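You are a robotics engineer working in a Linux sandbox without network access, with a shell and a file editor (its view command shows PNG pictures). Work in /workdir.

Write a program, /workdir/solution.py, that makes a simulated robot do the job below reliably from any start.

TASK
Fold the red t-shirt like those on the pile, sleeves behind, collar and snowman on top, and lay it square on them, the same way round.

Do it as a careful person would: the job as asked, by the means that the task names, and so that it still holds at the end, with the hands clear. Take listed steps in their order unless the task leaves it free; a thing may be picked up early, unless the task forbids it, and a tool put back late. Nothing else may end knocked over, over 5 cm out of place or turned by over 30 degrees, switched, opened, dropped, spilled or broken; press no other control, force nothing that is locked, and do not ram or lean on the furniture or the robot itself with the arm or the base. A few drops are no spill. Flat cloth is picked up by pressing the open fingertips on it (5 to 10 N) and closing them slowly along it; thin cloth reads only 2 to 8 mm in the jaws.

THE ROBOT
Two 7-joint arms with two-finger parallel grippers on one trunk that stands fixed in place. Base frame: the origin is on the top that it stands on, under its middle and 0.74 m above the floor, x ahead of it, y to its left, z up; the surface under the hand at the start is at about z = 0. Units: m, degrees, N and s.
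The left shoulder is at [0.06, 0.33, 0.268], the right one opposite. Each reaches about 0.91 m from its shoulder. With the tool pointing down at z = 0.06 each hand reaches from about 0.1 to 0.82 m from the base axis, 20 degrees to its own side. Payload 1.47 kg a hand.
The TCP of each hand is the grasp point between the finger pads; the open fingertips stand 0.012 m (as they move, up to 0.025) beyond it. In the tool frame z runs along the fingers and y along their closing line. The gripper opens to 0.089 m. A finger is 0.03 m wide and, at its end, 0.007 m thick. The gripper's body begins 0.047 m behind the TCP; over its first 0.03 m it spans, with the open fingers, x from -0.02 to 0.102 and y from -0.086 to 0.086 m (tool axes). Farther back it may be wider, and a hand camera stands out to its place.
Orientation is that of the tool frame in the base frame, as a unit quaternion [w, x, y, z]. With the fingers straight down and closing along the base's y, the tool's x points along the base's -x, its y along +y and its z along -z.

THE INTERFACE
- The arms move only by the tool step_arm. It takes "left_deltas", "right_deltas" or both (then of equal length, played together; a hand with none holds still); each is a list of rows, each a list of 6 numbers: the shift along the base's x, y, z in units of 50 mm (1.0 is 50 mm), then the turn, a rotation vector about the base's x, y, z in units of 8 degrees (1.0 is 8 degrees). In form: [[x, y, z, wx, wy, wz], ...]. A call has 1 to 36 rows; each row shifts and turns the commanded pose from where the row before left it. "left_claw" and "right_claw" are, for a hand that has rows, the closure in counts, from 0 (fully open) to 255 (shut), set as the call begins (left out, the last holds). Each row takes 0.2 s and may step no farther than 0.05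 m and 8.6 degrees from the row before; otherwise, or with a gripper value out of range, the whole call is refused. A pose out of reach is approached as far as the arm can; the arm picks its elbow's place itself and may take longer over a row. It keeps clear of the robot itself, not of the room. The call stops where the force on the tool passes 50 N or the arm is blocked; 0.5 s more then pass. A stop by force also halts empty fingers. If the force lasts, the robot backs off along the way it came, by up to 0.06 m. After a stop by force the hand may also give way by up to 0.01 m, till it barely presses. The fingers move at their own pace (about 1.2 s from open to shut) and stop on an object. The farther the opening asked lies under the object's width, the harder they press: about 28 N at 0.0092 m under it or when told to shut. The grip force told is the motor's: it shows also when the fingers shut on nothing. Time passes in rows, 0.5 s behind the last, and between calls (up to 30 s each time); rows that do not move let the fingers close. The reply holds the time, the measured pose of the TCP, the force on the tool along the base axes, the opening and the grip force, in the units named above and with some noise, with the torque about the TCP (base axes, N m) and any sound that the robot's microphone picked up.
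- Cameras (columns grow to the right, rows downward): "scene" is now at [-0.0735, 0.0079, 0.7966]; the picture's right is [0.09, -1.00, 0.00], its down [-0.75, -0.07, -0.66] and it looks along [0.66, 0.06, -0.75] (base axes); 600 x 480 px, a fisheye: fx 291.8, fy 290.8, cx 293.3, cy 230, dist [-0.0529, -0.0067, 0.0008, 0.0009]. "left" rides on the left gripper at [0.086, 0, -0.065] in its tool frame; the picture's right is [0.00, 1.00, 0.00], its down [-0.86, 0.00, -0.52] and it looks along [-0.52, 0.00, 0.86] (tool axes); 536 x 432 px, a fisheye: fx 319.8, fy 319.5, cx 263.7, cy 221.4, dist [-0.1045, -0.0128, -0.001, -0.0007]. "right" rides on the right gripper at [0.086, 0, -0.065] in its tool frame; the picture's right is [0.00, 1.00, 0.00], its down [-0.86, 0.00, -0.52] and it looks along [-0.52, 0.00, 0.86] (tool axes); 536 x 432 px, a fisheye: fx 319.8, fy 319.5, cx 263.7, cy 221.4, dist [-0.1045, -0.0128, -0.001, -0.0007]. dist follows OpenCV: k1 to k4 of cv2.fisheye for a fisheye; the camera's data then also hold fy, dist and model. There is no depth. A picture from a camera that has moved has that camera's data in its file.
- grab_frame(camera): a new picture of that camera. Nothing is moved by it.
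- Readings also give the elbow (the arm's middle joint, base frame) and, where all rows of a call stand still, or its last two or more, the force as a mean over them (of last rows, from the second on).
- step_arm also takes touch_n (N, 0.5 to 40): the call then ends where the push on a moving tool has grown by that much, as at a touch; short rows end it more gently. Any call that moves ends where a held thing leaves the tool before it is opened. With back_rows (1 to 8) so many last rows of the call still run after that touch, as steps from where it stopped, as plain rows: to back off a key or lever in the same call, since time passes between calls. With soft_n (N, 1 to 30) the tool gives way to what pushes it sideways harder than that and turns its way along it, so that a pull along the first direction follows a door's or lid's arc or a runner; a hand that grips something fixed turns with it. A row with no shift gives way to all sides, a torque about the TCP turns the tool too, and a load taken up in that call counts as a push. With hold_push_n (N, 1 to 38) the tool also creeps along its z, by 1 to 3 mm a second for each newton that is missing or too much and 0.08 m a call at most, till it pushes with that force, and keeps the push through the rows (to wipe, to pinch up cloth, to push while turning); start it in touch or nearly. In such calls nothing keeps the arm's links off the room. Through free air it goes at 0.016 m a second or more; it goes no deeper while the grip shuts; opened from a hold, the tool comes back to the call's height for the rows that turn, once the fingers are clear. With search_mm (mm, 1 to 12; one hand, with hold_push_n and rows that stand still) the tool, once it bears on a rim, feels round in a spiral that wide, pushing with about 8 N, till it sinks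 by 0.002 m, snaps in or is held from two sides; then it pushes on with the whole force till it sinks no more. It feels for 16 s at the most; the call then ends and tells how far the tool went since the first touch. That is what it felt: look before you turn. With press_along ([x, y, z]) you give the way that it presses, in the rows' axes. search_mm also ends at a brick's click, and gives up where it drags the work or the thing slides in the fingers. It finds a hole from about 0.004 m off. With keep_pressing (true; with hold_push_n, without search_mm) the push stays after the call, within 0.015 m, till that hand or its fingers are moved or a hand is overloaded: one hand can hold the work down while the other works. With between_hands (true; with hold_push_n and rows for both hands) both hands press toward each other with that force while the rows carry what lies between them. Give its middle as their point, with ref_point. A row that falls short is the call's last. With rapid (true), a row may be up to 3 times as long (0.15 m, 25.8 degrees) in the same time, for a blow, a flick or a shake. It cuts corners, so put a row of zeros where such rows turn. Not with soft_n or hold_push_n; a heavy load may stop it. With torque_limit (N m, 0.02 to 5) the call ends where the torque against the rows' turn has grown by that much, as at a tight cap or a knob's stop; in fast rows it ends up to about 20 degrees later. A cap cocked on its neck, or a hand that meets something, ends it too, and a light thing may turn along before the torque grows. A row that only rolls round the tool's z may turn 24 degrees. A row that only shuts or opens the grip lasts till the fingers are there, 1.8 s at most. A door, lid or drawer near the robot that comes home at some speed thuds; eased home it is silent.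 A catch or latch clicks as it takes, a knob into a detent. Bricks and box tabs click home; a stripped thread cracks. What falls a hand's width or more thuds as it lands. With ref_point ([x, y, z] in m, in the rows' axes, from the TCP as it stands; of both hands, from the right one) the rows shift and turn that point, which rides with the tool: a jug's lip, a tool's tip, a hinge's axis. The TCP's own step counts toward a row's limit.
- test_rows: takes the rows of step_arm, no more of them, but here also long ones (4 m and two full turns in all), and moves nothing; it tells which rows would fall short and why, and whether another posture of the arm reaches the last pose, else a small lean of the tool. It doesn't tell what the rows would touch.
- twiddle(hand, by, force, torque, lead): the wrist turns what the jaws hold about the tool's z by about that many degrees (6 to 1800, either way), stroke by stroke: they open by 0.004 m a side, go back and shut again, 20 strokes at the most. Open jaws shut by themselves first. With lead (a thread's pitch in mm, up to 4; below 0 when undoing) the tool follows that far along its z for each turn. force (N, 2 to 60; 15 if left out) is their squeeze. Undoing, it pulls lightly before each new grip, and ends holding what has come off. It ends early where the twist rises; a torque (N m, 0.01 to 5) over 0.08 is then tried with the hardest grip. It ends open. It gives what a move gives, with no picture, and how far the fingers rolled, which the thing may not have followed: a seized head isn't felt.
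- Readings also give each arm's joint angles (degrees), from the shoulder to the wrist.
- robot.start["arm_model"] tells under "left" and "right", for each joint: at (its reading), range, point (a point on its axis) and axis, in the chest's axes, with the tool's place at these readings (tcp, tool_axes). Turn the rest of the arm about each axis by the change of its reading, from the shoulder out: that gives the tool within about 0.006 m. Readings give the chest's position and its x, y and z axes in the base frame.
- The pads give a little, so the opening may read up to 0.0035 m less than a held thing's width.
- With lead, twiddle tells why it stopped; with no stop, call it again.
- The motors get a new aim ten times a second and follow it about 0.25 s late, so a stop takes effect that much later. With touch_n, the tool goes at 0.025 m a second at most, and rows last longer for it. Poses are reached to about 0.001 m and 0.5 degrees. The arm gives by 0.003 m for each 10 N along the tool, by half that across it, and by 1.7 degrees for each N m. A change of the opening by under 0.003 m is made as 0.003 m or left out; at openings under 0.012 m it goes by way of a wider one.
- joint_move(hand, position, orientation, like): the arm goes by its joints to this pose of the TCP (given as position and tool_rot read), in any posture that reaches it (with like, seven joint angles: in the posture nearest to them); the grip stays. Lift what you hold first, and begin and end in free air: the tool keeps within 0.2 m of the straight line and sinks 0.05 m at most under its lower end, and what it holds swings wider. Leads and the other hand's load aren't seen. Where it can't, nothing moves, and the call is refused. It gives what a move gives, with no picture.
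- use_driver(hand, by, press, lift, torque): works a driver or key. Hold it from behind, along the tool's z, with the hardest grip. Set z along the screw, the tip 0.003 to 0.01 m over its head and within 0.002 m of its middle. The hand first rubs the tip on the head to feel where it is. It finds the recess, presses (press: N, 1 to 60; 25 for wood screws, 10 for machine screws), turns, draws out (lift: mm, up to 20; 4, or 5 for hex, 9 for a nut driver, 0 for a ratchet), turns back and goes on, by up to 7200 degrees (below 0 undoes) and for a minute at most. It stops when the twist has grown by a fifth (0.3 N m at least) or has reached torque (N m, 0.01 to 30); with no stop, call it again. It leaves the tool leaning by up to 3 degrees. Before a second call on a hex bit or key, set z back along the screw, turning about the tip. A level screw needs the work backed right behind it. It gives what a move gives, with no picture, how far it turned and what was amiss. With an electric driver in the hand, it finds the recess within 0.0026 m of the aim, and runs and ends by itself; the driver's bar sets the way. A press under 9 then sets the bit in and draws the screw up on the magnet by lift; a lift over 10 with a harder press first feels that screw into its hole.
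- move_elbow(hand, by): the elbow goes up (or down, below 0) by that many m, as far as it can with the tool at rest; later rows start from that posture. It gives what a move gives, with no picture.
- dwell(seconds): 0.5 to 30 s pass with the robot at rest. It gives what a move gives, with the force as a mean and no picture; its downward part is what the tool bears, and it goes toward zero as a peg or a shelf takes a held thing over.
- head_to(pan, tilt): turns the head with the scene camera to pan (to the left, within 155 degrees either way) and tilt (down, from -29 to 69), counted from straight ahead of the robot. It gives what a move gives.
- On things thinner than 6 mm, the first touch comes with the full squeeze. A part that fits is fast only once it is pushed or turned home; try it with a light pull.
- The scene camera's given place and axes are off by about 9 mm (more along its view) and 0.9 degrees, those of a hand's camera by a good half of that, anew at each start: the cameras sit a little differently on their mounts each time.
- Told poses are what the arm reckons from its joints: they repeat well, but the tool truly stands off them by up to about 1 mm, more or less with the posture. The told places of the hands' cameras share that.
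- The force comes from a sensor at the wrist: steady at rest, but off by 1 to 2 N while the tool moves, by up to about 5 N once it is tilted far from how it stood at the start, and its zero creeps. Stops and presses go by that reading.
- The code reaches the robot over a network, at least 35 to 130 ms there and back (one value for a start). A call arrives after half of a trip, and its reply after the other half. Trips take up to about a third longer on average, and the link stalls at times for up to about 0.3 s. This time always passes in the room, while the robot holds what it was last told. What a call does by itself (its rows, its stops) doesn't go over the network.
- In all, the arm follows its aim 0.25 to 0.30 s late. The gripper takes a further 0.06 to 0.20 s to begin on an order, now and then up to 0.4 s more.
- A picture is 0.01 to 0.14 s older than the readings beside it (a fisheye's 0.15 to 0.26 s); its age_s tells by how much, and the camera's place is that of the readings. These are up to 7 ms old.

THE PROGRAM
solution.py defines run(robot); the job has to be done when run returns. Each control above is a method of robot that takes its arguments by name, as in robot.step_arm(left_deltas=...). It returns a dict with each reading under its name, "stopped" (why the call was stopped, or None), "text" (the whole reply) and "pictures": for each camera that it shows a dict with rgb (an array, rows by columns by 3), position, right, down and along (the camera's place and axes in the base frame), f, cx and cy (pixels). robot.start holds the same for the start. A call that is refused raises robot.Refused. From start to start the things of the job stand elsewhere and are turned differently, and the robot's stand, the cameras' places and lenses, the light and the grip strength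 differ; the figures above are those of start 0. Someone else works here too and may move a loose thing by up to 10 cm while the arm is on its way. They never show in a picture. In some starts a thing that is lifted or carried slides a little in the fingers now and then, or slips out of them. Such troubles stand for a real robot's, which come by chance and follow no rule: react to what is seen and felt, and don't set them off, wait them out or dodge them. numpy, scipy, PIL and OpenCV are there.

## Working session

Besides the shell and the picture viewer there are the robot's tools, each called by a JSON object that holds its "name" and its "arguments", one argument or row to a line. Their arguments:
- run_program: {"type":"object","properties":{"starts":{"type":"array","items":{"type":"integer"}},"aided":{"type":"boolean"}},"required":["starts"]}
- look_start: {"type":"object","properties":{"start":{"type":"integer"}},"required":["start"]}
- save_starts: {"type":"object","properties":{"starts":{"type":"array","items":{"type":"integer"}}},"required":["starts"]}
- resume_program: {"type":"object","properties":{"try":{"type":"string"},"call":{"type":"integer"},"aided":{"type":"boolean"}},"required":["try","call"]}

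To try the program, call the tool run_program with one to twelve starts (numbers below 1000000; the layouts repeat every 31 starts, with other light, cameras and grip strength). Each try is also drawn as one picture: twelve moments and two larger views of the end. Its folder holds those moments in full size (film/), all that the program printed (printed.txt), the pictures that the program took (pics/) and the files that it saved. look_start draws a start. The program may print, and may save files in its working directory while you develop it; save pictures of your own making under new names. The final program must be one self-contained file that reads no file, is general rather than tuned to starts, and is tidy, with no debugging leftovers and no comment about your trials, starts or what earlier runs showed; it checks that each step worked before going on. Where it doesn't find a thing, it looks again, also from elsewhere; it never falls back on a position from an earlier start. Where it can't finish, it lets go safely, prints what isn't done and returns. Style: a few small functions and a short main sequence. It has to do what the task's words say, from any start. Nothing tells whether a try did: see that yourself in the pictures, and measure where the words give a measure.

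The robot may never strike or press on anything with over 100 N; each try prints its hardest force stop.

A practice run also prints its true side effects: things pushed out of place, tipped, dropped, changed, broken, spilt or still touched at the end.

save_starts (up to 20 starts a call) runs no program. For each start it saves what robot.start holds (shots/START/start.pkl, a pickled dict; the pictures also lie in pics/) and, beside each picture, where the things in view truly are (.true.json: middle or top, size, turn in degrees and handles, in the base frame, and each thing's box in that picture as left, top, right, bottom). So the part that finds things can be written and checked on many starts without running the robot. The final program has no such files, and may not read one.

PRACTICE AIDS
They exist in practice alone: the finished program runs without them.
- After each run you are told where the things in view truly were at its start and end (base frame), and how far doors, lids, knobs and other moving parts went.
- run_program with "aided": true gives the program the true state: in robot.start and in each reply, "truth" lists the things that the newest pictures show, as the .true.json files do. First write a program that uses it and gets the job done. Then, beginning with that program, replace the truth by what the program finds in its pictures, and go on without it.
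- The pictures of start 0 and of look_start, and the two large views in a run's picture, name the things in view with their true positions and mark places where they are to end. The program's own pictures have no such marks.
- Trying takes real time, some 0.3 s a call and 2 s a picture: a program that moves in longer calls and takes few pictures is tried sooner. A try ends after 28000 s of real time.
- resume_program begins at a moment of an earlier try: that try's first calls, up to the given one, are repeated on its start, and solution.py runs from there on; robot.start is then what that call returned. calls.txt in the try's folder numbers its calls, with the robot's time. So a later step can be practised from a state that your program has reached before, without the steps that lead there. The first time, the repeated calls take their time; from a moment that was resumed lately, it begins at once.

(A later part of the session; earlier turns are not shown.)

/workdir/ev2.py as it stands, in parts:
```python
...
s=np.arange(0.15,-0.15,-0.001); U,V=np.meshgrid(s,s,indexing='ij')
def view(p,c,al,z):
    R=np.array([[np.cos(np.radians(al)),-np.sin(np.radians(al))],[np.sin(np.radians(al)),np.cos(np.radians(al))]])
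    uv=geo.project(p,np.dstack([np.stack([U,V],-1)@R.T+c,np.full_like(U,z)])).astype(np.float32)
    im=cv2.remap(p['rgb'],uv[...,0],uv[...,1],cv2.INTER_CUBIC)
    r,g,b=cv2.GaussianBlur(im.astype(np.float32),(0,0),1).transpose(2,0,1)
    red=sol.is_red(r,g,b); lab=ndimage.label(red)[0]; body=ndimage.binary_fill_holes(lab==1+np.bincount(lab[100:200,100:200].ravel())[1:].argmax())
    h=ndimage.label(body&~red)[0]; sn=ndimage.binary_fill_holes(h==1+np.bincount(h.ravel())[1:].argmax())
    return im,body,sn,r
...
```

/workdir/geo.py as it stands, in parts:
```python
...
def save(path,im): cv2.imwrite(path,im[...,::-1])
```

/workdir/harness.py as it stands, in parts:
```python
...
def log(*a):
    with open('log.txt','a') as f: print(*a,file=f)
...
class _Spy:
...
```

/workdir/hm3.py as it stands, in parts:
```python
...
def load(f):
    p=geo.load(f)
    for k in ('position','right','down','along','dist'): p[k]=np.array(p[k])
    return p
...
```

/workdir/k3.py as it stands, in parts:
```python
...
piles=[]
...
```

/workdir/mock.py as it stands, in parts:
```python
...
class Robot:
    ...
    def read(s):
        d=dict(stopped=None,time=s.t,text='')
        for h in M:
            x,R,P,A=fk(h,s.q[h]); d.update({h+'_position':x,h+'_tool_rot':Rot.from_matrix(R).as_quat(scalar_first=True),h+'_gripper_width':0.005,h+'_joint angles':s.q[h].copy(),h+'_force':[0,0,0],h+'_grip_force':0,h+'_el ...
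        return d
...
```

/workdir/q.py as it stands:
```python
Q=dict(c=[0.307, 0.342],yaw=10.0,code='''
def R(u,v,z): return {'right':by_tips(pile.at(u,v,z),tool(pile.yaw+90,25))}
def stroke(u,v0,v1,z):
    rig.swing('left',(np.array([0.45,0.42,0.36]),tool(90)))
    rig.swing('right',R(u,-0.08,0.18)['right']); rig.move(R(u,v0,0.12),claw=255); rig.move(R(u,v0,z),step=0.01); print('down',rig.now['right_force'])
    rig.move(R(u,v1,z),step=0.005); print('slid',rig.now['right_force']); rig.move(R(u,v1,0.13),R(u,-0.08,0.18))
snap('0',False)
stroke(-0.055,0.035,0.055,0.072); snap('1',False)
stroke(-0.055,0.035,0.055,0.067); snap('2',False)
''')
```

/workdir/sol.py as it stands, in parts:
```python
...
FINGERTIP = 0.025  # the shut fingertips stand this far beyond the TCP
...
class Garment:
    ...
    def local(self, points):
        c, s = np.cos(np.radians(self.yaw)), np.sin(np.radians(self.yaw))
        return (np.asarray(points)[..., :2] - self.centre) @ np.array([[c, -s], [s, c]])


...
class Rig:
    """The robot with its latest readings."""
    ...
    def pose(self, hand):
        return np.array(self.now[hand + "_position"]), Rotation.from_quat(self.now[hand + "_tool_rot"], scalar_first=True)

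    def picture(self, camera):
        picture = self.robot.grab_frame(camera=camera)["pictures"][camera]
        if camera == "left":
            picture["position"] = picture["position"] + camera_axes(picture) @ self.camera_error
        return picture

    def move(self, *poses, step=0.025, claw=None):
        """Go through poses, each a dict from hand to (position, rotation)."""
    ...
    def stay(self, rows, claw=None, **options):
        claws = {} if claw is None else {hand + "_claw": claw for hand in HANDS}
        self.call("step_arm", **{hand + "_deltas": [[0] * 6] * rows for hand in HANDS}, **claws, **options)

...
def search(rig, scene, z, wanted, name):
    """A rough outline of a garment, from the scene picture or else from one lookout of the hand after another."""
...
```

```bash
cd /workdir && cp sol.py solution.py && cut -c1-260 runs/072_start1112/log.txt; ls runs/072_start1112/pics | grep png
```

```text
1 joint_move t=127.4  | l [0.292,0.358,0.194] Fx-0.5 Fz0.1 w0.0888 g0.1 q[-9,1,6,127,-4,102,90] | r [0.36,-0.3,0.27] Fx0.0 Fz0.3 w0.0885 g0.1 q[5,-35,0,141,0,74,6]
2 step_arm t=130.2  | l [0.292,0.359,0.194] Fx-0.7 Fz0.3 w0.0 g18.2 q[-9,1,6,127,-4,102,90] | r [0.36,-0.3,0.27] Fx0.0 Fz0.2 w0.0 g20.2 q[5,-35,0,141,0,74,6]
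3 step_arm t=131.6  | l [0.287,0.358,0.109] Fx-0.3 Fz0.2 w0.0 g17.9 q[-9,-5,6,144,-4,76,92] | r [0.36,-0.3,0.27] Fx0.0 Fz0.2 w0.0 g19.8 q[5,-35,0,141,0,74,6]
4 step_arm t=137.3  | l [0.286,0.369,0.094] Fx-0.7 Fz0.9 w0.0 g18.2 q[-10,-3,5,146,-5,72,91] | r [0.36,-0.3,0.27] Fx0.0 Fz0.3 w0.0 g19.3 q[5,-35,0,141,0,74,6]
time: 137.3
left_position: [0.2861, 0.3694, 0.0935]
left_tool_rot: [-0.235, 0.656, 0.691, -0.192]
left_force: [-0.7, -1.5, 0.9]
left_torque: [0.11, -0.09, -0.06]
left_gripper_width: 0.0
left_grip_force: 18.2
left_joint angles: [-9.7, -2.9, 4.9, 145.5, -5.3, 72.5, 91.3]
left_elbow: [0.0969, 0.332, 0.563]
right_position: [0.3596, -0.2996, 0.2703]
right_tool_rot: [0.001, 1.0, 0.001, 0.0]
right_force: [0.0, 0.4, 0.3]
right_torque: [-0.05, 0.01, 0.0]
right_gripper_width: 0.0
right_grip_force: 19.3
right_joint angles: [5.4, -35.0, 0.4, 141.2, 0.1, 73.8, 5.6]
right_elbow: [-0.0651, -0.3409, 0.5379]
left joints allow a turn about the tool's z of: [260.0, -80.0]
chest position: [-0.0001, -0.0, 0.2679]
chest axes: [[1.0, 0.0, 0.0], [0.0, 1.0, 0.0], [0.0, 0.0, 1.0]]
head pan, tilt: [10.0, 65.1]
tip z [0.27168179 0.3704745  0.07310488]
6 step_arm t=138.2  | l [0.288,0.37,0.108] Fx-0.3 Fz0.0 w0.0 g18.0 q[-10,-1,5,142,-5,78,91] | r [0.36,-0.3,0.27] Fx0.0 Fz0.3 w0.0 g19.9 q[5,-35,0,141,0,74,6]
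8 step_arm t=139.2  | l [0.289,0.369,0.136] Fx-0.3 Fz-0.5 w0.0 g18.1 q[-10,0,5,137,-5,87,90] | r [0.36,-0.3,0.27] Fx0.1 Fz0.3 w0.0 g19.7 q[5,-35,0,141,0,74,6]
10 step_arm t=140.5  | l [0.291,0.37,0.194] Fx-0.6 Fz0.3 w0.0 g17.8 q[-9,1,5,127,-5,102,89] | r [0.36,-0.3,0.27] Fx0.0 Fz0.4 w0.0 g19.6 q[5,-35,0,141,0,74,6]
092_left.png
099_left.png
101_left.png
103_left.png
105_left.png
```

```bash
cd /workdir && python3 - <<'E'
import glob,numpy as np,cv2,geo
from k3 import piles
from ev2 import view
ims=[]
for d in '058_start504 058_start570 059_start958 059_start960 069_start1025 069_start1028 070_start1038 071_start1112'.split():
    n=int(d.split('start')[1]); c,al=piles[n%31]; fs=sorted(glob.glob(f'runs/{d}/pics/*left.png'))
    im=view(geo.load(fs[11]),np.array(c),al,0.074)[0]; cv2.line(im,(150,270),(150,299),(255,255,0),1); cv2.putText(im,d,(3,14),0,0.5,(255,255,255),1); ims.append(im)
geo.save('tmp/a.png',np.vstack([np.hstack(ims[i:i+4]) for i in (0,4)]))
E
```

```text
(no output)
```

View /workdir/tmp/a.png

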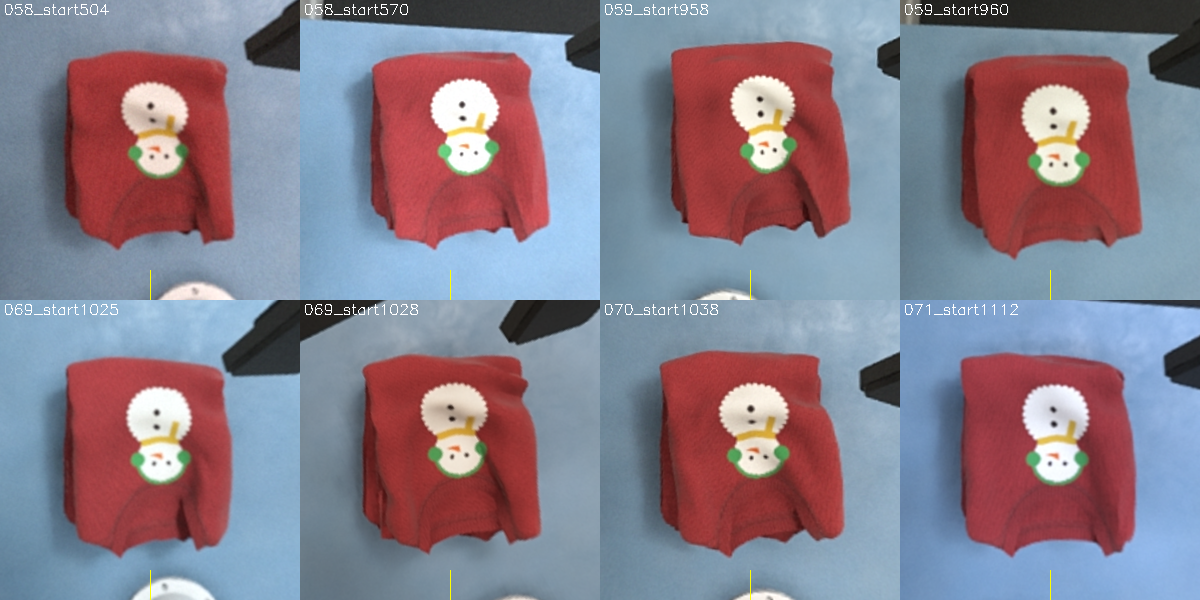

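```bash
cd /workdir && cat > e_sn.py <<'E'

def run(robot):
    spy=_Spy(robot); rig=Rig(spy)
    p,R=rig.pose('left'); log('force',rig.now['left_force'],'tip',p+R.apply([0,0,FINGERTIP])); rig.picture('left')
    for back in (0.015,0.03,0.05):
        rig.move({'left':(p-R.apply([0,0,back]),R)},step=0.005); rig.picture('left')
    rig.stay(1,claw=0); rig.picture('left')
    rig.move({'left':(p-R.apply([0,0,0.09]),R)},step=0.01); rig.picture('left')
E
cat sol.py harness.py e_sn.py > solution.py
```

```text
(no output)
```

{"name": "resume_program", "arguments": {
  "try": "071_start1112",
  "call": 76
}}

```text
start 1112: the program ran to its end; ended at 150 s after 11 calls; force stops 0; side effects: tee is still touched; picture: runs/073_start1112/film.png
truly, at the start (base frame, m): red t-shirt middle [0.255, -0.03, 0.002], its own corners (two of the hem, then the upper outer ends) [[0.473, -0.163, 0.002], [0.446, 0.137, 0.003], [0.134, 0.19, 0.003], [0.174, -0.269, 0.003]], the middle of its top edge [0.076, -0.046, 0.002], 100% lying open; folded red t-shirt middle [0.33, 0.325, 0.051], turned 94.0 degrees; folded red t-shirt middle [0.33, 0.329, 0.03], turned 95.0 degrees; folded red t-shirt middle [0.325, 0.324, 0.01], turned 93.0 degrees; yarn peg middle [0.253, -0.52, 0.065], turned 90.0 degrees; yarn peg middle [0.197, -0.52, 0.065], turned 90.0 degrees; yarn peg middle [0.253, -0.575, 0.065], turned 90.0 degrees; yarn peg middle [0.197, -0.575, 0.065], turned 90.0 degrees
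truly, at the end (base frame, m): red t-shirt middle [0.349, 0.338, 0.082], its own corners (two of the hem, then the upper outer ends) [[0.248, 0.314, 0.072], [0.245, 0.368, 0.071], [0.32, 0.295, 0.071], [0.334, 0.378, 0.118]], the middle of its top edge [0.288, 0.366, 0.115], 25% lying open; folded red t-shirt middle [0.329, 0.327, 0.051], turned 94.0 degrees; folded red t-shirt middle [0.329, 0.33, 0.03], turned 95.0 degrees; folded red t-shirt middle [0.324, 0.325, 0.01], turned 92.0 degrees; yarn peg middle [0.253, -0.52, 0.065], turned 90.0 degrees; yarn peg middle [0.197, -0.52, 0.065], turned 90.0 degrees; yarn peg middle [0.253, -0.575, 0.065], turned 90.0 degrees; yarn peg middle [0.197, -0.575, 0.065], turned 90.0 degrees; peg block middle [0.225, -0.59, 0.015], turned 90.0 degrees; swift arm middle [0.37, -0.63, 0.008], turned 90.0 degrees
```

```bash
cd /workdir && cp sol.py solution.py; d=$(ls -d runs/*_start1112 | tail -1); cut -c1-110 $d/log.txt; python3 - $d <<'E'
import sys,glob
from PIL import Image
fs=sorted(glob.glob(sys.argv[1]+'/pics/*left.png'))[-6:]
o=Image.new('RGB',(1200,660))
for i,f in enumerate(fs): o.paste(Image.open(f).convert('RGB').crop((68,102,468,432)),((i%3)*400,(i//3)*330))
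o.save('tmp/a.png')
E
```

```text
force [-0.5, -2.8, 3.4] tip [0.27173793 0.37054148 0.07497285]
2 step_arm t=138.9  | l [0.295,0.37,0.107] Fx-1.0 Fz-0.5 w0.0064 g27.6 q[-10,-3,5,143,-5,76,91] | r [0.36,-0.3
4 step_arm t=140.4  | l [0.304,0.368,0.12] Fx-0.9 Fz-0.2 w0.0064 g26.9 q[-9,-3,5,140,-5,78,91] | r [0.36,-0.3,
6 step_arm t=141.8  | l [0.316,0.368,0.135] Fx-0.7 Fz0.2 w0.0064 g27.2 q[-9,-2,5,137,-5,81,91] | r [0.36,-0.3,
8 step_arm t=148.1  | l [0.317,0.368,0.135] Fx-1.2 Fz0.2 w0.0496 g0.2 q[-9,-3,5,137,-4,81,91] | r [0.36,-0.3,0
10 step_arm t=149.5  | l [0.339,0.366,0.168] Fx-0.9 Fz0.0 w0.0493 g0.0 q[-9,-2,5,130,-4,88,90] | r [0.36,-0.3,
```

View /workdir/tmp/a.png

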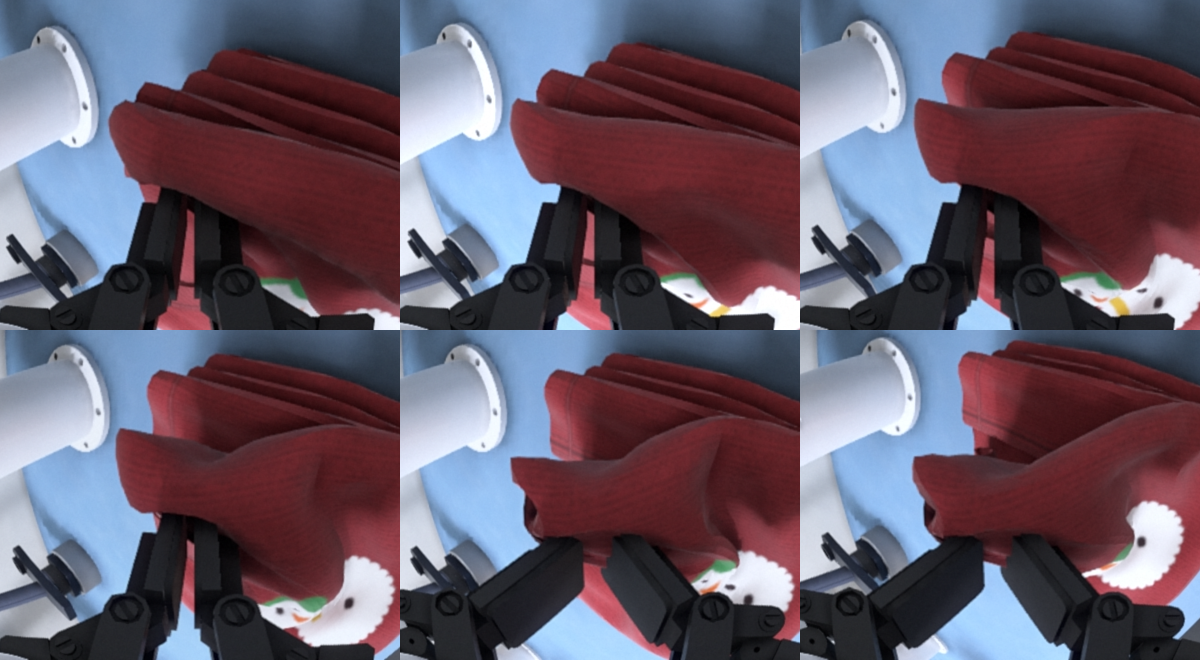

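```bash
cd /workdir && cat > e_sn.py <<'E'

def run(robot):
    spy=_Spy(robot); rig=Rig(spy)
    p,R=rig.pose('left'); log('w',rig.now['left_gripper_width'])
    rig.stay(1,claw=200); rig.picture('left')
    for back in (0.015,0.03,0.05):
        rig.move({'left':(p-R.apply([0,0,back]),R)},step=0.005); rig.picture('left')
    rig.move({'left':(p-R.apply([0,0,0.09]),R)},step=0.01); rig.picture('left')
    rig.stay(1,claw=0); rig.picture('left')
E
cat sol.py harness.py e_sn.py > solution.py; cat > sh6.py <<'E'
import sys,glob
from PIL import Image
fs=sorted(glob.glob(sys.argv[1]+'/pics/*left.png'))[-6:]
o=Image.new('RGB',(900,496))
for i,f in enumerate(fs): o.paste(Image.open(f).convert('RGB').crop((68,102,468,432)).resize((300,248)),((i%3)*300,(i//3)*248))
o.save('tmp/a.png')
E
```

```text
(no output)
```

{"name": "resume_program", "arguments": {
  "try": "071_start1112",
  "call": 76
}}

```text
start 1112: the program ran to its end; ended at 151 s after 12 calls; force stops 0; side effects: tee is still touched; picture: runs/074_start1112/film.png
truly, at the start (base frame, m): red t-shirt middle [0.255, -0.03, 0.002], its own corners (two of the hem, then the upper outer ends) [[0.473, -0.163, 0.002], [0.446, 0.137, 0.003], [0.134, 0.19, 0.003], [0.174, -0.269, 0.003]], the middle of its top edge [0.076, -0.046, 0.002], 100% lying open; folded red t-shirt middle [0.33, 0.325, 0.051], turned 94.0 degrees; folded red t-shirt middle [0.33, 0.329, 0.03], turned 95.0 degrees; folded red t-shirt middle [0.325, 0.324, 0.01], turned 93.0 degrees; yarn peg middle [0.253, -0.52, 0.065], turned 90.0 degrees; yarn peg middle [0.197, -0.52, 0.065], turned 90.0 degrees; yarn peg middle [0.253, -0.575, 0.065], turned 90.0 degrees; yarn peg middle [0.197, -0.575, 0.065], turned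 90.0 degrees
truly, at the end (base frame, m): red t-shirt middle [0.349, 0.337, 0.081], its own corners (two of the hem, then the upper outer ends) [[0.249, 0.314, 0.071], [0.246, 0.368, 0.071], [0.32, 0.292, 0.07], [0.33, 0.376, 0.113]], the middle of its top edge [0.291, 0.362, 0.11], 25% lying open; folded red t-shirt middle [0.329, 0.327, 0.051], turned 94.0 degrees; folded red t-shirt middle [0.329, 0.33, 0.03], turned 95.0 degrees; folded red t-shirt middle [0.324, 0.325, 0.01], turned 92.0 degrees; yarn peg middle [0.253, -0.52, 0.065], turned 90.0 degrees; yarn peg middle [0.197, -0.52, 0.065], turned 90.0 degrees; yarn peg middle [0.253, -0.575, 0.065], turned 90.0 degrees; yarn peg middle [0.197, -0.575, 0.065], turned 90.0 degrees; peg block middle [0.225, -0.59, 0.015], turned 90.0 degrees; swift arm middle [0.37, -0.63, 0.008], turned 90.0 degrees
```

```bash
cd /workdir && cp sol.py solution.py; d=$(ls -d runs/*_start1112 | tail -1); cut -c1-90 $d/log.txt; python3 sh6.py $d
```

```text
w 0.0064
1 step_arm t=138.6  | l [0.286,0.37,0.095] Fx-1.9 Fz4.3 w0.0168 g0.0 q[-10,-4,5,146,-5,73,
3 step_arm t=139.9  | l [0.295,0.369,0.107] Fx-0.7 Fz0.2 w0.0168 g0.0 q[-10,-3,5,143,-5,76
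5 step_arm t=141.5  | l [0.303,0.368,0.12] Fx-0.8 Fz-0.1 w0.0168 g0.0 q[-9,-3,5,140,-5,78,
7 step_arm t=143.1  | l [0.316,0.368,0.136] Fx-0.7 Fz0.1 w0.0168 g0.1 q[-9,-2,5,136,-4,82,
9 step_arm t=144.6  | l [0.338,0.366,0.168] Fx-0.4 Fz-0.3 w0.0168 g0.1 q[-9,-1,5,130,-4,88
11 step_arm t=150.8  | l [0.339,0.366,0.168] Fx-0.5 Fz-0.1 w0.04 g0.1 q[-9,-2,5,130,-4,87,
```

View /workdir/tmp/a.png

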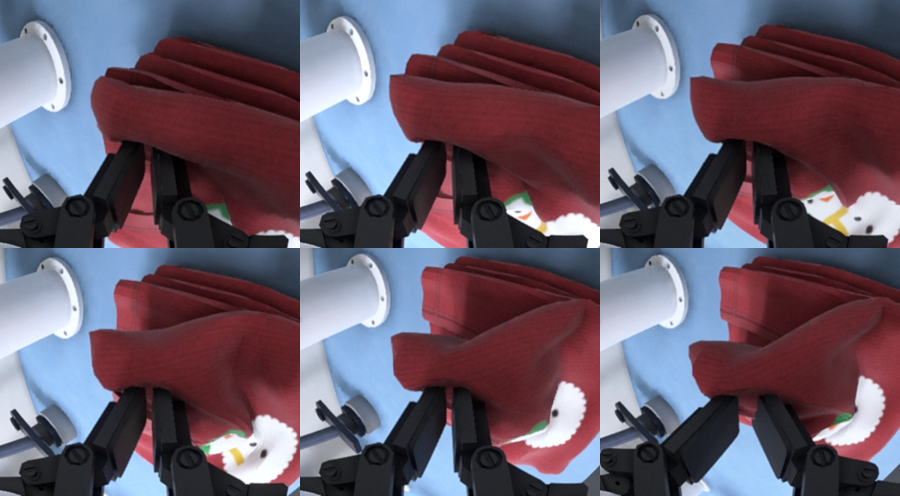

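```bash
cd /workdir && python3 - <<'E'
import pickle,sol,numpy as np
rows=[]
for d,r in pickle.load(open('tmp/sk.pkl','rb')):
    if not isinstance(r,tuple): continue
    err,p,out=r; s=out[0]
    rows.append((d[5:],1000*np.array([s.length-p.length,s.span-p.span,s.width-p.width,s.span-s.width,p.span-p.width,*p.local(s.centre),s.top-p.top])))
A=np.array([r[1] for r in rows]); print('dL dspan dW s-w p(s-w) cu cv dz'); print(A.mean(0).round(1)); print(A.std(0).round(1)); print(A.max(0).round()); print(A.min(0).round())
for d,a in rows:
    if a[1]>8 or a[3]>20 or any(k in d for k in('376','669','946','1032','1036','1040','1109')): print(d,a.round().astype(int))
E
python3 ev3.py 071 | cut -c1-100
```

```text
dL dspan dW s-w p(s-w) cu cv dz
[ 6.6 -0.1 -7.9 15.7  7.8  1.   0.9 28.2]
[4.1 7.9 3.  6.6 0.4 2.1 1.9 2.4]
[15. 23.  1. 35.  9.  6.  7. 34.]
[ -5. -15. -14.   6.   7.  -4.  -3.  23.]
057_start137 [ 8  8 -5 21  8  3  3 27]
057_start148 [ 1  9 -7 23  7  3 -3 28]
058_start376 [ 3 17 -3 28  9  5  1 27]
058_start472 [  7   5 -10  23   8  -2   1  33]
058_start637 [  1   7 -10  25   7  -2   0  28]
058_start669 [ 2  0 -9 17  8  0  7 33]
059_start946 [ 6  7 -2 17  8  0  2 25]
059_start949 [12 17 -9 33  8  1  4 24]
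059_start955 [ 6 19 -1 28  8  1  2 25]
067_start1034 [12 10 -3 20  7  0  3 23]
067_start1040 [11 22 -3 33  8  0 -3 27]
069_start1032 [ 2  5 -8 21  8  4 -1 27]
069_start1033 [ 2 15  1 22  8  2 -1 26]
069_start1035 [14 12 -7 27  7  0  2 24]
069_start1036 [ 8  4 -6 18  8 -4 -1 27]
070_start1038 [  6   3 -14  24   8   5  -3  32]
071_start1106 [ 11   0 -12  20   8  -1   4  28]
071_start1109 [15 23 -4 35  8  1  1 23]
071_start1024 | from right: [10 -1  5 13] | from left: [1 2 8 9] pile [87 86 93 98]
071_start1100 | from right: [15  0 10 10] | from left: [ 7 -1 10 11] pile [ 84  90 100  91]
071_start1103 | from right: [ 5 -1 14 17] | from left: [ 0 -1 14 16] pile [ 94  79 100  90]
071_start1106 | from right: [10  1  5 16] | from left: [ 3  7  6 15] pile [ 94  86 102  97]
071_start1109 | from right: [14 16 11 10] | from left: [ 9 21 10 13] pile [81 90 96 90]
071_start1112 | from right: [-3 65 -2 22] | from left: [ 0 66 27 51] pile [91 84 95 97]
071_start1115 | from right: [ 9  2 -1 11] | from left: [-1  7  1 12] pile [83 87 93 95]
071_start1118 | from right: [ 5  0  9 11] | from left: [-1  7 11 10] pile [ 94  80 104  87]
071_start1121 | from right: [6 6 7 7] | from left: [-2  9 10  4] pile [87 83 92 96]
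071_start1124 | from right: [ 9  2  6 11] | from left: [ 1  8  7 10] pile [73 93 90 93]
071_start1127 | from right: [-1  2  7 12] | from left: [-1 10  7 12] pile [101  81 107  91]
```

View /workdir/tmp/e.png

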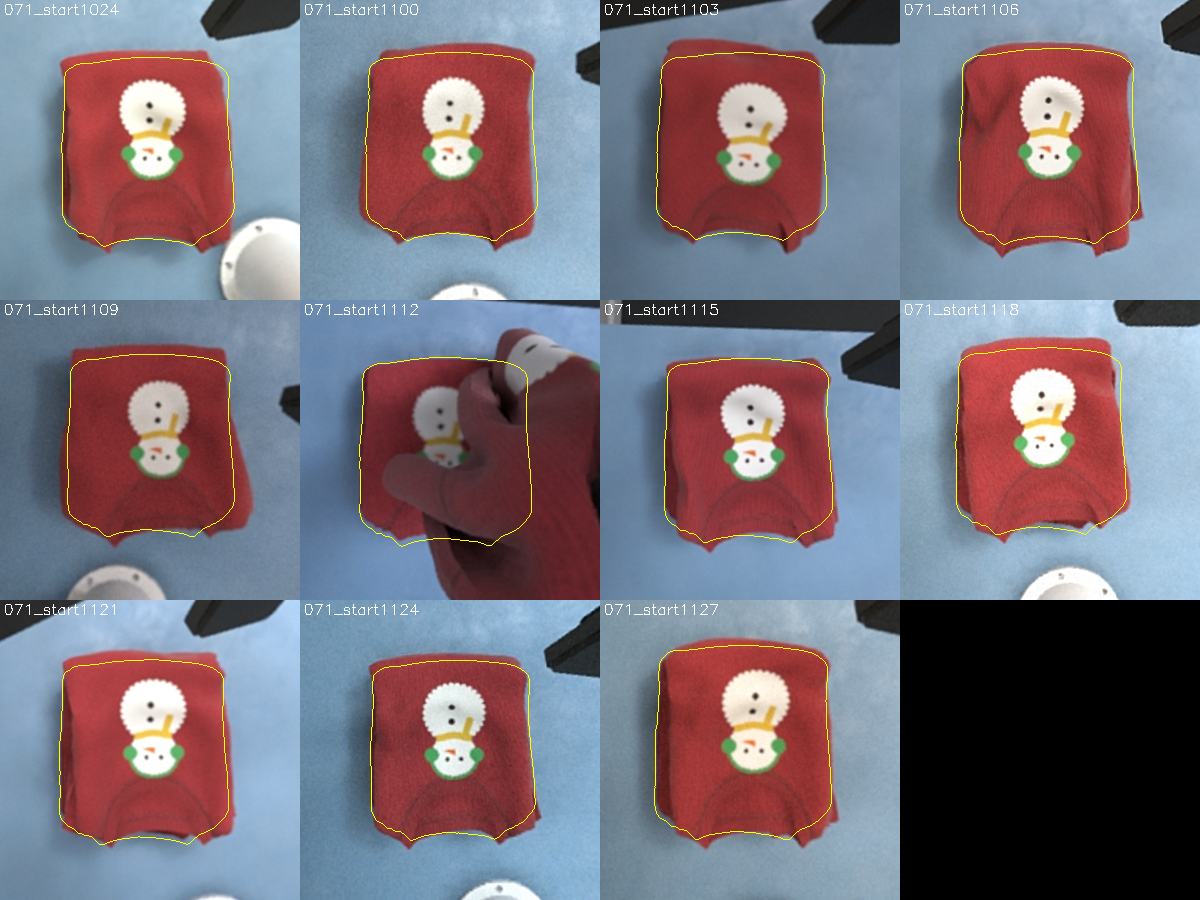

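```bash
cd /workdir && cat gw.py; echo ----; sed -n 80,140p harness.py; echo ----; cat bt.sh bp.sh; echo; cat build.py; echo ---; ls runs | sed 's/_start.*//' | uniq -c | tail -32 | awk '{printf "%s:%s ",$2,$1}'; echo; for r in 050 051 052 053 054 055 056 057; do d=$(ls -d runs/${r}_* | head -1); echo $d $(head -1 $d/log.txt 2>/dev/null| cut -c1-150); done
```

```text
import sys,glob,re
for pat in sys.argv[1:]:
  for d in sorted(glob.glob(f'runs/{pat}_start*'),key=lambda d:int(d.split('start')[1])):
    try: L=open(d+'/log.txt').read().split('\n')
    except: continue
    seqs=[];cur=[]
    for l in L:
        m=re.findall(r' w([\d.]+) g([\d.]+)',l)
        if len(m)==2:
            w=[float(x[0]) for x in m]
            if max(w)<0.012: cur.append((w,float(re.search(r't=([\d.]+)',l).group(1))))
            elif cur: seqs.append(cur);cur=[]
    mp=[l for l in L if 'measure_pile' in l]
    st=[l for l in L if 'top=0.012' in l]
    if not seqs: continue
    s=seqs[-1]; print("L",*["%.1f"%(1000*w[0]) for w,t in (seqs[0][0],seqs[0][-1])],"R",*["%.1f"%(1000*w[1]) for w,t in (seqs[0][0],seqs[0][-1])],end="  ")
    g=lambda l,k:re.search(k+r'=([-\d.]+)',l).group(1)
    print(d[5:].ljust(12),'L',*['%.1f'%(1000*w[0]) for w,t in (s[0],s[-1])],'| R',*['%.1f'%(1000*w[1]) for w,t in (s[0],s[-1])],'|',*( [g(st[-1],'W')] if st else []),'->',*([g(mp[-1],k) for k in('L','W','span')] if mp else []))
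----
    if kind=='late': once('lay_on_pile',lambda *a:True,boom)

def stages(spy):
    G=globals()
    def mark(rig,tag,g=None):
        t=[t for t in spy.r.grab_frame(camera='left')['truth'] if t['name']=='red t-shirt']
        if not t: return
        t=t[0]
        if g is None:
            l,r=rig.pose('left'),rig.pose('right'); l=l[0]+l[1].apply([0,0,FINGERTIP]); r=r[0]+r[1].apply([0,0,FINGERTIP])
            g=Garment((l+r)[:2]/2,np.degrees(np.arctan2(*(l-r)[1::-1]))-90); g.centre=g.at(0,-0.0025)[:2]
        log('   S',tag,[[*np.round(1000*g.local(p)).astype(int).tolist(),round(1000*p[2])] for p in [*t['own_corners'],t['neck']]])
    f1,f2,f3,mv=G['lift_by_middle'],G['carry'],G['lay_on_pile'],Rig.move
    def lift(rig,scene,strip,pile): mark(rig,'strip',strip); f1(rig,scene,strip,pile)
    def carry(rig,scene,strip,pile):
        R=route(strip,pile); rig.move(R[0]); mark(rig,'up'); p=f2(rig,scene,strip,pile); mark(rig,'roll'); return p
    def lay(rig,pile):
        def move(s,*poses,**k):
            if len(poses)<4: return mv(s,*poses,**k)
            mv(s,*poses[:2],**k); mark(s,'a2',pile); mv(s,*poses[2:-1],**k); mark(s,'a4',pile); mv(s,poses[-1],**k)
        Rig.move=move; f3(rig,pile); Rig.move=mv; mark(rig,'end',pile)
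    G['lift_by_middle'],G['carry'],G['lay_on_pile']=lift,carry,lay
----
cat sol.py harness.py e_top.py > solution.py; cat q.py >> solution.py; python3 -c "compile(open('solution.py').read(),'s','exec')"
cat sol.py harness.py e_pat.py > solution.py; echo "Q=dict($1)" >> solution.py

import sys,pickle,glob,os
keys={tuple(pickle.load(open(f,'rb'))['head pan, tilt']):int(f.split('/')[1]) for f in glob.glob('shots/*/start.pkl')}
cfg=open('cfg.py').read()
open('solution.py','w').write(open('sol.py').read()+open('harness.py').read()+f'KEYS={keys}\n'+cfg)
compile(open('solution.py').read(),'s','exec')
---
043:12 044:1 045:12 046:12 047:12 048:1 049:12 050:12 051:12 052:1 053:12 054:12 055:12 056:12 057:12 058:12 059:10 060:1 061:1 062:1 063:1 064:1 065:1 066:1 067:12 068:8 069:9 070:10 071:11 072:1 073:1 074:1 
runs/050_start1 variant {'FLARE': 0.009, 'CARRY_TILTS': (-20, 46)}
runs/051_start1 variant {'FLARE': 0.011, 'CARRY_TILTS': (-20, 33), 'STRIP_CLAW': 0}
runs/052_start20 1 joint_move t=132.7 | l [0.42,0.2,0.33] Fx0.0 Fz-0.1 w0.0888 g0.1 q[20,-18,0,119,0,80,110] | r [0.36,-0.3,0.27] Fx0.1 Fz0.0 w0.0888 g0.1 q[6,-35,0,1
runs/053_start1 variant {}
runs/054_start101
runs/055_start102 variant {'FLARE': 0.01, 'GRIPS': (0.044, -0.049), 'PINCH_TILTS': (-12, 21), 'CARRY_TILTS': (-22, 34)}
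runs/056_start102 variant {'FLARE': 0.009, 'GRIPS': (0.038, -0.055), 'PINCH_TILTS': (-11, 21), 'CARRY_TILTS': (-18, 34), 'SHIFT': 0.0}
runs/057_start125
```

```bash
cd /workdir && cat > gw2.py <<'E'
import sys,glob,re,json,numpy as np
for pat in sys.argv[1:]:
  for d in sorted(glob.glob(f'runs/{pat}_start*'),key=lambda d:int(d.split('start')[1])):
    try: L=open(d+'/log.txt').read().split('\n')
    except: continue
    S={l.split()[1]:json.loads(l.split(None,2)[2]) for l in L if l.startswith('   S ')}
    if 'end' not in S or 'up' not in S: continue
    seqs=[];cur=[]
    for l in L:
        m=re.findall(r' w([\d.]+) g([\d.]+)',l)
        if len(m)==2:
            w=[float(x[0]) for x in m]
            if max(w)<0.014: cur.append(w)
            elif cur: seqs.append(cur);cur=[]
    s=seqs[-1]; mp=[l for l in L if 'measure_pile' in l][-1]; g=lambda l,k:round(1000*float(re.search(' '+k+r'=([-\d.]+)',l).group(1)))
    f=lambda x:'%d,%d,%d'%tuple(x)
    print(d[5:].replace('_start','_').ljust(8),'L %.1f %.1f R %.1f %.1f'%tuple(1000*x for x in (s[0][0],s[-1][0],s[0][1],s[-1][1])),'| strip',f(S['strip'][2]),f(S['strip'][3]),'| up',f(S['up'][2]),f(S['up'][3]),'| end',f(S['end'][2]),f(S['end'][3]),'sp',g(mp,'span'))
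E
python3 gw2.py 051 053 054 055 056 | cut -c1-150
```

```text
051_1    L 8.0 7.6 R 7.6 7.2 | strip -94,-63,1 -100,62,10 | up 8,-53,179 -23,58,190 | end -10,-54,70 -4,55,80 sp 188
051_9    L 9.1 8.4 R 7.9 7.7 | strip -91,-53,1 -99,58,8 | up 11,-20,166 -14,42,167 | end -14,-21,67 -23,35,74 sp 186
051_10   L 7.5 7.2 R 8.4 7.5 | strip -91,-63,1 -103,60,12 | up 12,-19,158 -23,53,185 | end -27,-25,74 -11,50,81 sp 171
051_18   L 8.0 7.6 R 8.0 7.6 | strip -93,-55,1 -102,60,13 | up 3,-28,169 -31,52,187 | end -20,-33,70 -10,56,76 sp 179
051_20   L 8.0 7.1 R 8.8 8.0 | strip -91,-54,1 -106,55,14 | up 5,-45,181 -26,49,182 | end -10,-43,69 -14,50,76 sp 194
051_24   L 8.4 8.0 R 9.9 8.8 | strip -84,-70,1 -103,58,7 | up -3,-66,194 -23,51,188 | end 7,-72,73 -10,49,83 sp 170
051_29   L 7.5 7.2 R 9.3 8.4 | strip -89,-59,1 -98,58,10 | up -2,-48,177 -22,45,187 | end -7,-48,70 -5,47,75 sp 175
051_32   L 9.1 8.4 R 8.4 7.9 | strip -95,-53,1 -104,59,10 | up 1,-24,160 -24,59,187 | end -23,-15,67 -18,47,75 sp 185
051_33   L 8.5 7.5 R 9.2 8.5 | strip -98,-54,1 -103,58,16 | up 7,-14,155 -39,52,197 | end -33,-21,74 -8,55,88 sp 168
051_55   L 7.6 7.2 R 8.3 7.9 | strip -91,-66,1 -104,59,11 | up -5,-55,187 -23,55,193 | end 5,-61,72 3,52,77 sp 181
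051_72   L 7.7 7.0 R 11.2 9.6 | strip -88,-62,1 -106,58,13 | up -6,-50,186 -27,51,186 | end 2,-57,74 -4,51,80 sp 170
051_78   L 8.9 8.1 R 8.9 8.1 | strip -93,-54,1 -103,61,14 | up -8,-49,184 -21,49,183 | end 4,-54,70 -7,46,76 sp 175
055_20   L 7.6 7.6 R 8.8 8.0 | strip -91,-56,1 -111,62,15 | up -6,-48,191 -23,57,181 | end -3,-52,72 -17,54,79 sp 169
055_29   L 7.5 7.5 R 9.3 8.7 | strip -92,-61,1 -115,62,14 | up -1,-36,172 -32,63,178 | end -17,-48,70 -25,54,76 sp 169
055_32   L 7.9 7.7 R 7.7 7.2 | strip -92,-50,1 -113,59,17 | up 1,-26,170 -20,56,167 | end -26,-32,75 -36,45,77 sp 182
055_33   L 8.5 8.0 R 8.8 8.0 | strip -82,-64,1 -109,62,11 | up -12,-61,210 -22,52,185 | end 10,-70,79 -21,51,81 sp 174
055_96   L 8.5 8.0 R 9.7 8.7 | strip -94,-50,1 -116,59,15 | up 12,-10,145 -8,40,157 | end -44,-6,67 -39,19,77 sp 188
055_102  L 8.7 8.1 R 9.3 8.7 | strip -92,-59,1 -103,56,7 | up -3,-40,168 -19,61,178 | end -14,-46,71 -12,54,75 sp 169
055_106  L 9.6 8.4 R 7.6 7.2 | strip -88,-60,1 -109,58,5 | up 6,-8,152 -25,58,179 | end -39,-13,75 -28,48,89 sp 165
055_108  L 10.0 9.2 R 8.0 7.6 | strip -99,-56,1 -102,56,8 | up 26,-2,156 -32,59,192 | end -29,1,70 -8,54,75 sp 163
055_109  L 8.8 8.0 R 7.6 7.2 | strip -91,-59,1 -106,64,8 | up -3,-41,177 -30,64,184 | end -8,-51,70 -7,62,76 sp 176
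055_116  L 7.8 7.0 R 8.1 7.8 | strip -95,-59,1 -107,60,12 | up -4,-45,184 -22,56,184 | end -11,-54,72 -15,50,79 sp 176
055_117  L 8.1 7.5 R 8.7 7.5 | strip -99,-50,1 -114,58,16 | up 3,-29,167 -36,52,180 | end -19,-32,70 -23,47,76 sp 183
055_119  L 9.7 8.4 R 9.2 8.4 | strip -100,-50,1 -108,53,6 | up -3,-14,153 -13,51,166 | end -31,-18,68 -28,37,75 sp 184
056_20   L 8.8 8.0 R 9.2 8.8 | strip -90,-63,1 -113,63,10 | up -1,-48,181 -25,66,173 | end -10,-54,73 -20,60,75 sp 165
056_29   L 9.3 8.7 R 6.9 6.9 | strip -92,-62,1 -112,62,11 | up 1,-35,163 -25,69,171 | end -21,-47,70 -27,55,77 sp 184
056_32   L 7.7 7.2 R 8.9 7.9 | strip -91,-63,1 -113,61,13 | up -5,-50,193 -26,58,176 | end -3,-58,71 -23,49,77 sp 180
056_33   L 8.5 8.0 R 8.0 7.5 | strip -92,-63,1 -109,63,7 | up 15,-18,161 -28,70,178 | end -30,-34,70 -32,56,75 sp 160
056_96   L 8.0 7.1 R 7.6 7.1 | strip -90,-51,1 -114,59,21 | up -3,-20,162 -25,60,162 | end -26,-28,71 -49,34,75 sp 187
056_102  L 7.5 7.2 R 7.2 6.9 | strip -92,-61,1 -113,59,10 | up -7,-40,176 -24,65,172 | end -12,-45,70 -20,59,75 sp 186
056_106  L 8.4 8.0 R 8.0 7.2 | strip -94,-50,1 -111,56,10 | up 9,-6,156 -19,28,149 | end -39,-14,71 -49,16,77 sp 187
056_108  L 8.4 8.0 R 7.6 7.6 | strip -100,-66,1 -100,40,5 | up 26,-3,150 -21,51,187 | end -39,-19,71 -8,55,85 sp 164
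056_109  L 7.6 7.2 R 8.0 7.6 | strip -91,-64,1 -112,55,11 | up -7,-51,187 -23,48,167 | end 0,-59,75 -25,35,75 sp 175
056_116  L 7.0 6.7 R 9.6 8.9 | strip -95,-52,1 -108,60,11 | up 2,-42,186 -15,62,174 | end -10,-49,70 -27,48,77 sp 178
056_117  L 8.1 7.2 R 7.5 7.2 | strip -91,-65,1 -105,62,11 | up 27,-11,159 -21,67,188 | end -37,-12,65 -13,57,75 sp 168
056_119  L 8.8 8.4 R 8.0 7.1 | strip -98,-54,1 -107,53,6 | up -6,-1,151 4,45,140 | end -32,-18,76 -55,9,72 sp 183
```

```bash
cd /workdir && for r in $(seq -w 030 056); do cat runs/0${r#0}_*/log.txt 2>/dev/null | grep '^variant' | sort | uniq -c | sed "s/^ */$r /; s/variant //; s/'//g" | cut -c1-170; done; cat cfg.py; for v in 7 8; do grep -n "^GRIPS\|^TAPER\|^FLARE\|TILTS =\|fold =" sol_v$v.py; done
```

```text
037 1 {FAULT: hover}
037 1 {FAULT: late}
037 1 {FAULT: lift}
037 1 {FAULT: strip}
037 8 {}
038 6 {claw2: 0, z2: 0.007}
038 6 {claw2: 50, z2: 0.011}
042 4 {path: drape, t0: 25}
042 4 {path: drape}
042 4 {}
043 4 {inl: 0.038, inr: 0.042, lt0: -15, lt1: -15, t0: 25, claw2: 90, z2: 0.013, end: 0.022}
043 4 {inl: 0.038, inr: 0.042, lt0: -15, lt1: -15, t0: 25}
043 4 {inl: 0.038, inr: 0.042, lt0: -20, lt1: -20, t0: 18}
045 6 {inl: 0.026, inr: 0.03, lt0: -10, lt1: -10, t0: 18, H: 0.029}
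045 6 {inl: 0.026, inr: 0.03, lt0: -6, lt1: -15, t0: 18, H: 0.029}
046 6 {inl: 0.026, inr: 0.03, lt0: -6, lt1: -15, t0: 18, H: 0.029, fold: 0.005}
046 6 {inl: 0.026, inr: 0.03, lt0: -8, lt1: -20, t0: 18, H: 0.029, fold: 0.005}
049 6 {FLARE: 0.01, CARRY_TILTS: (-20, 39)}
049 6 {FLARE: 0.01, CARRY_TILTS: (-20, 46)}
050 6 {FLARE: 0.009, CARRY_TILTS: (-20, 46)}
050 6 {FLARE: 0.009, CARRY_TILTS: (-24, 52)}
051 12 {FLARE: 0.011, CARRY_TILTS: (-20, 33), STRIP_CLAW: 0}
053 12 {}
055 12 {FLARE: 0.01, GRIPS: (0.044, -0.049), PINCH_TILTS: (-12, 21), CARRY_TILTS: (-22, 34)}
056 12 {FLARE: 0.009, GRIPS: (0.038, -0.055), PINCH_TILTS: (-11, 21), CARRY_TILTS: (-18, 34), SHIFT: 0.0}
COMMON=dict()
VARIANTS={}
TRACE=['nearest','measure_pile']
25:FLARE = 0.007  # a strip grows this much wider when it is folded in half
27:PINCH_TILTS, CARRY_TILTS = (-8, 18), (-20, 32)  # of the left and the right hand, across a strip
390:    fold = 0.005
25:FLARE = 0.009  # a strip grows this much wider when it is folded in half
26:TAPER = np.array([0.0, 0.01])  # the right fold line runs this far inward at the shoulder and the hem, to hide the hem
28:PINCH_TILTS, CARRY_TILTS = (-8, 18), (-20, 32)  # of the left and the right hand, across a strip
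393:    fold = 0.005
```

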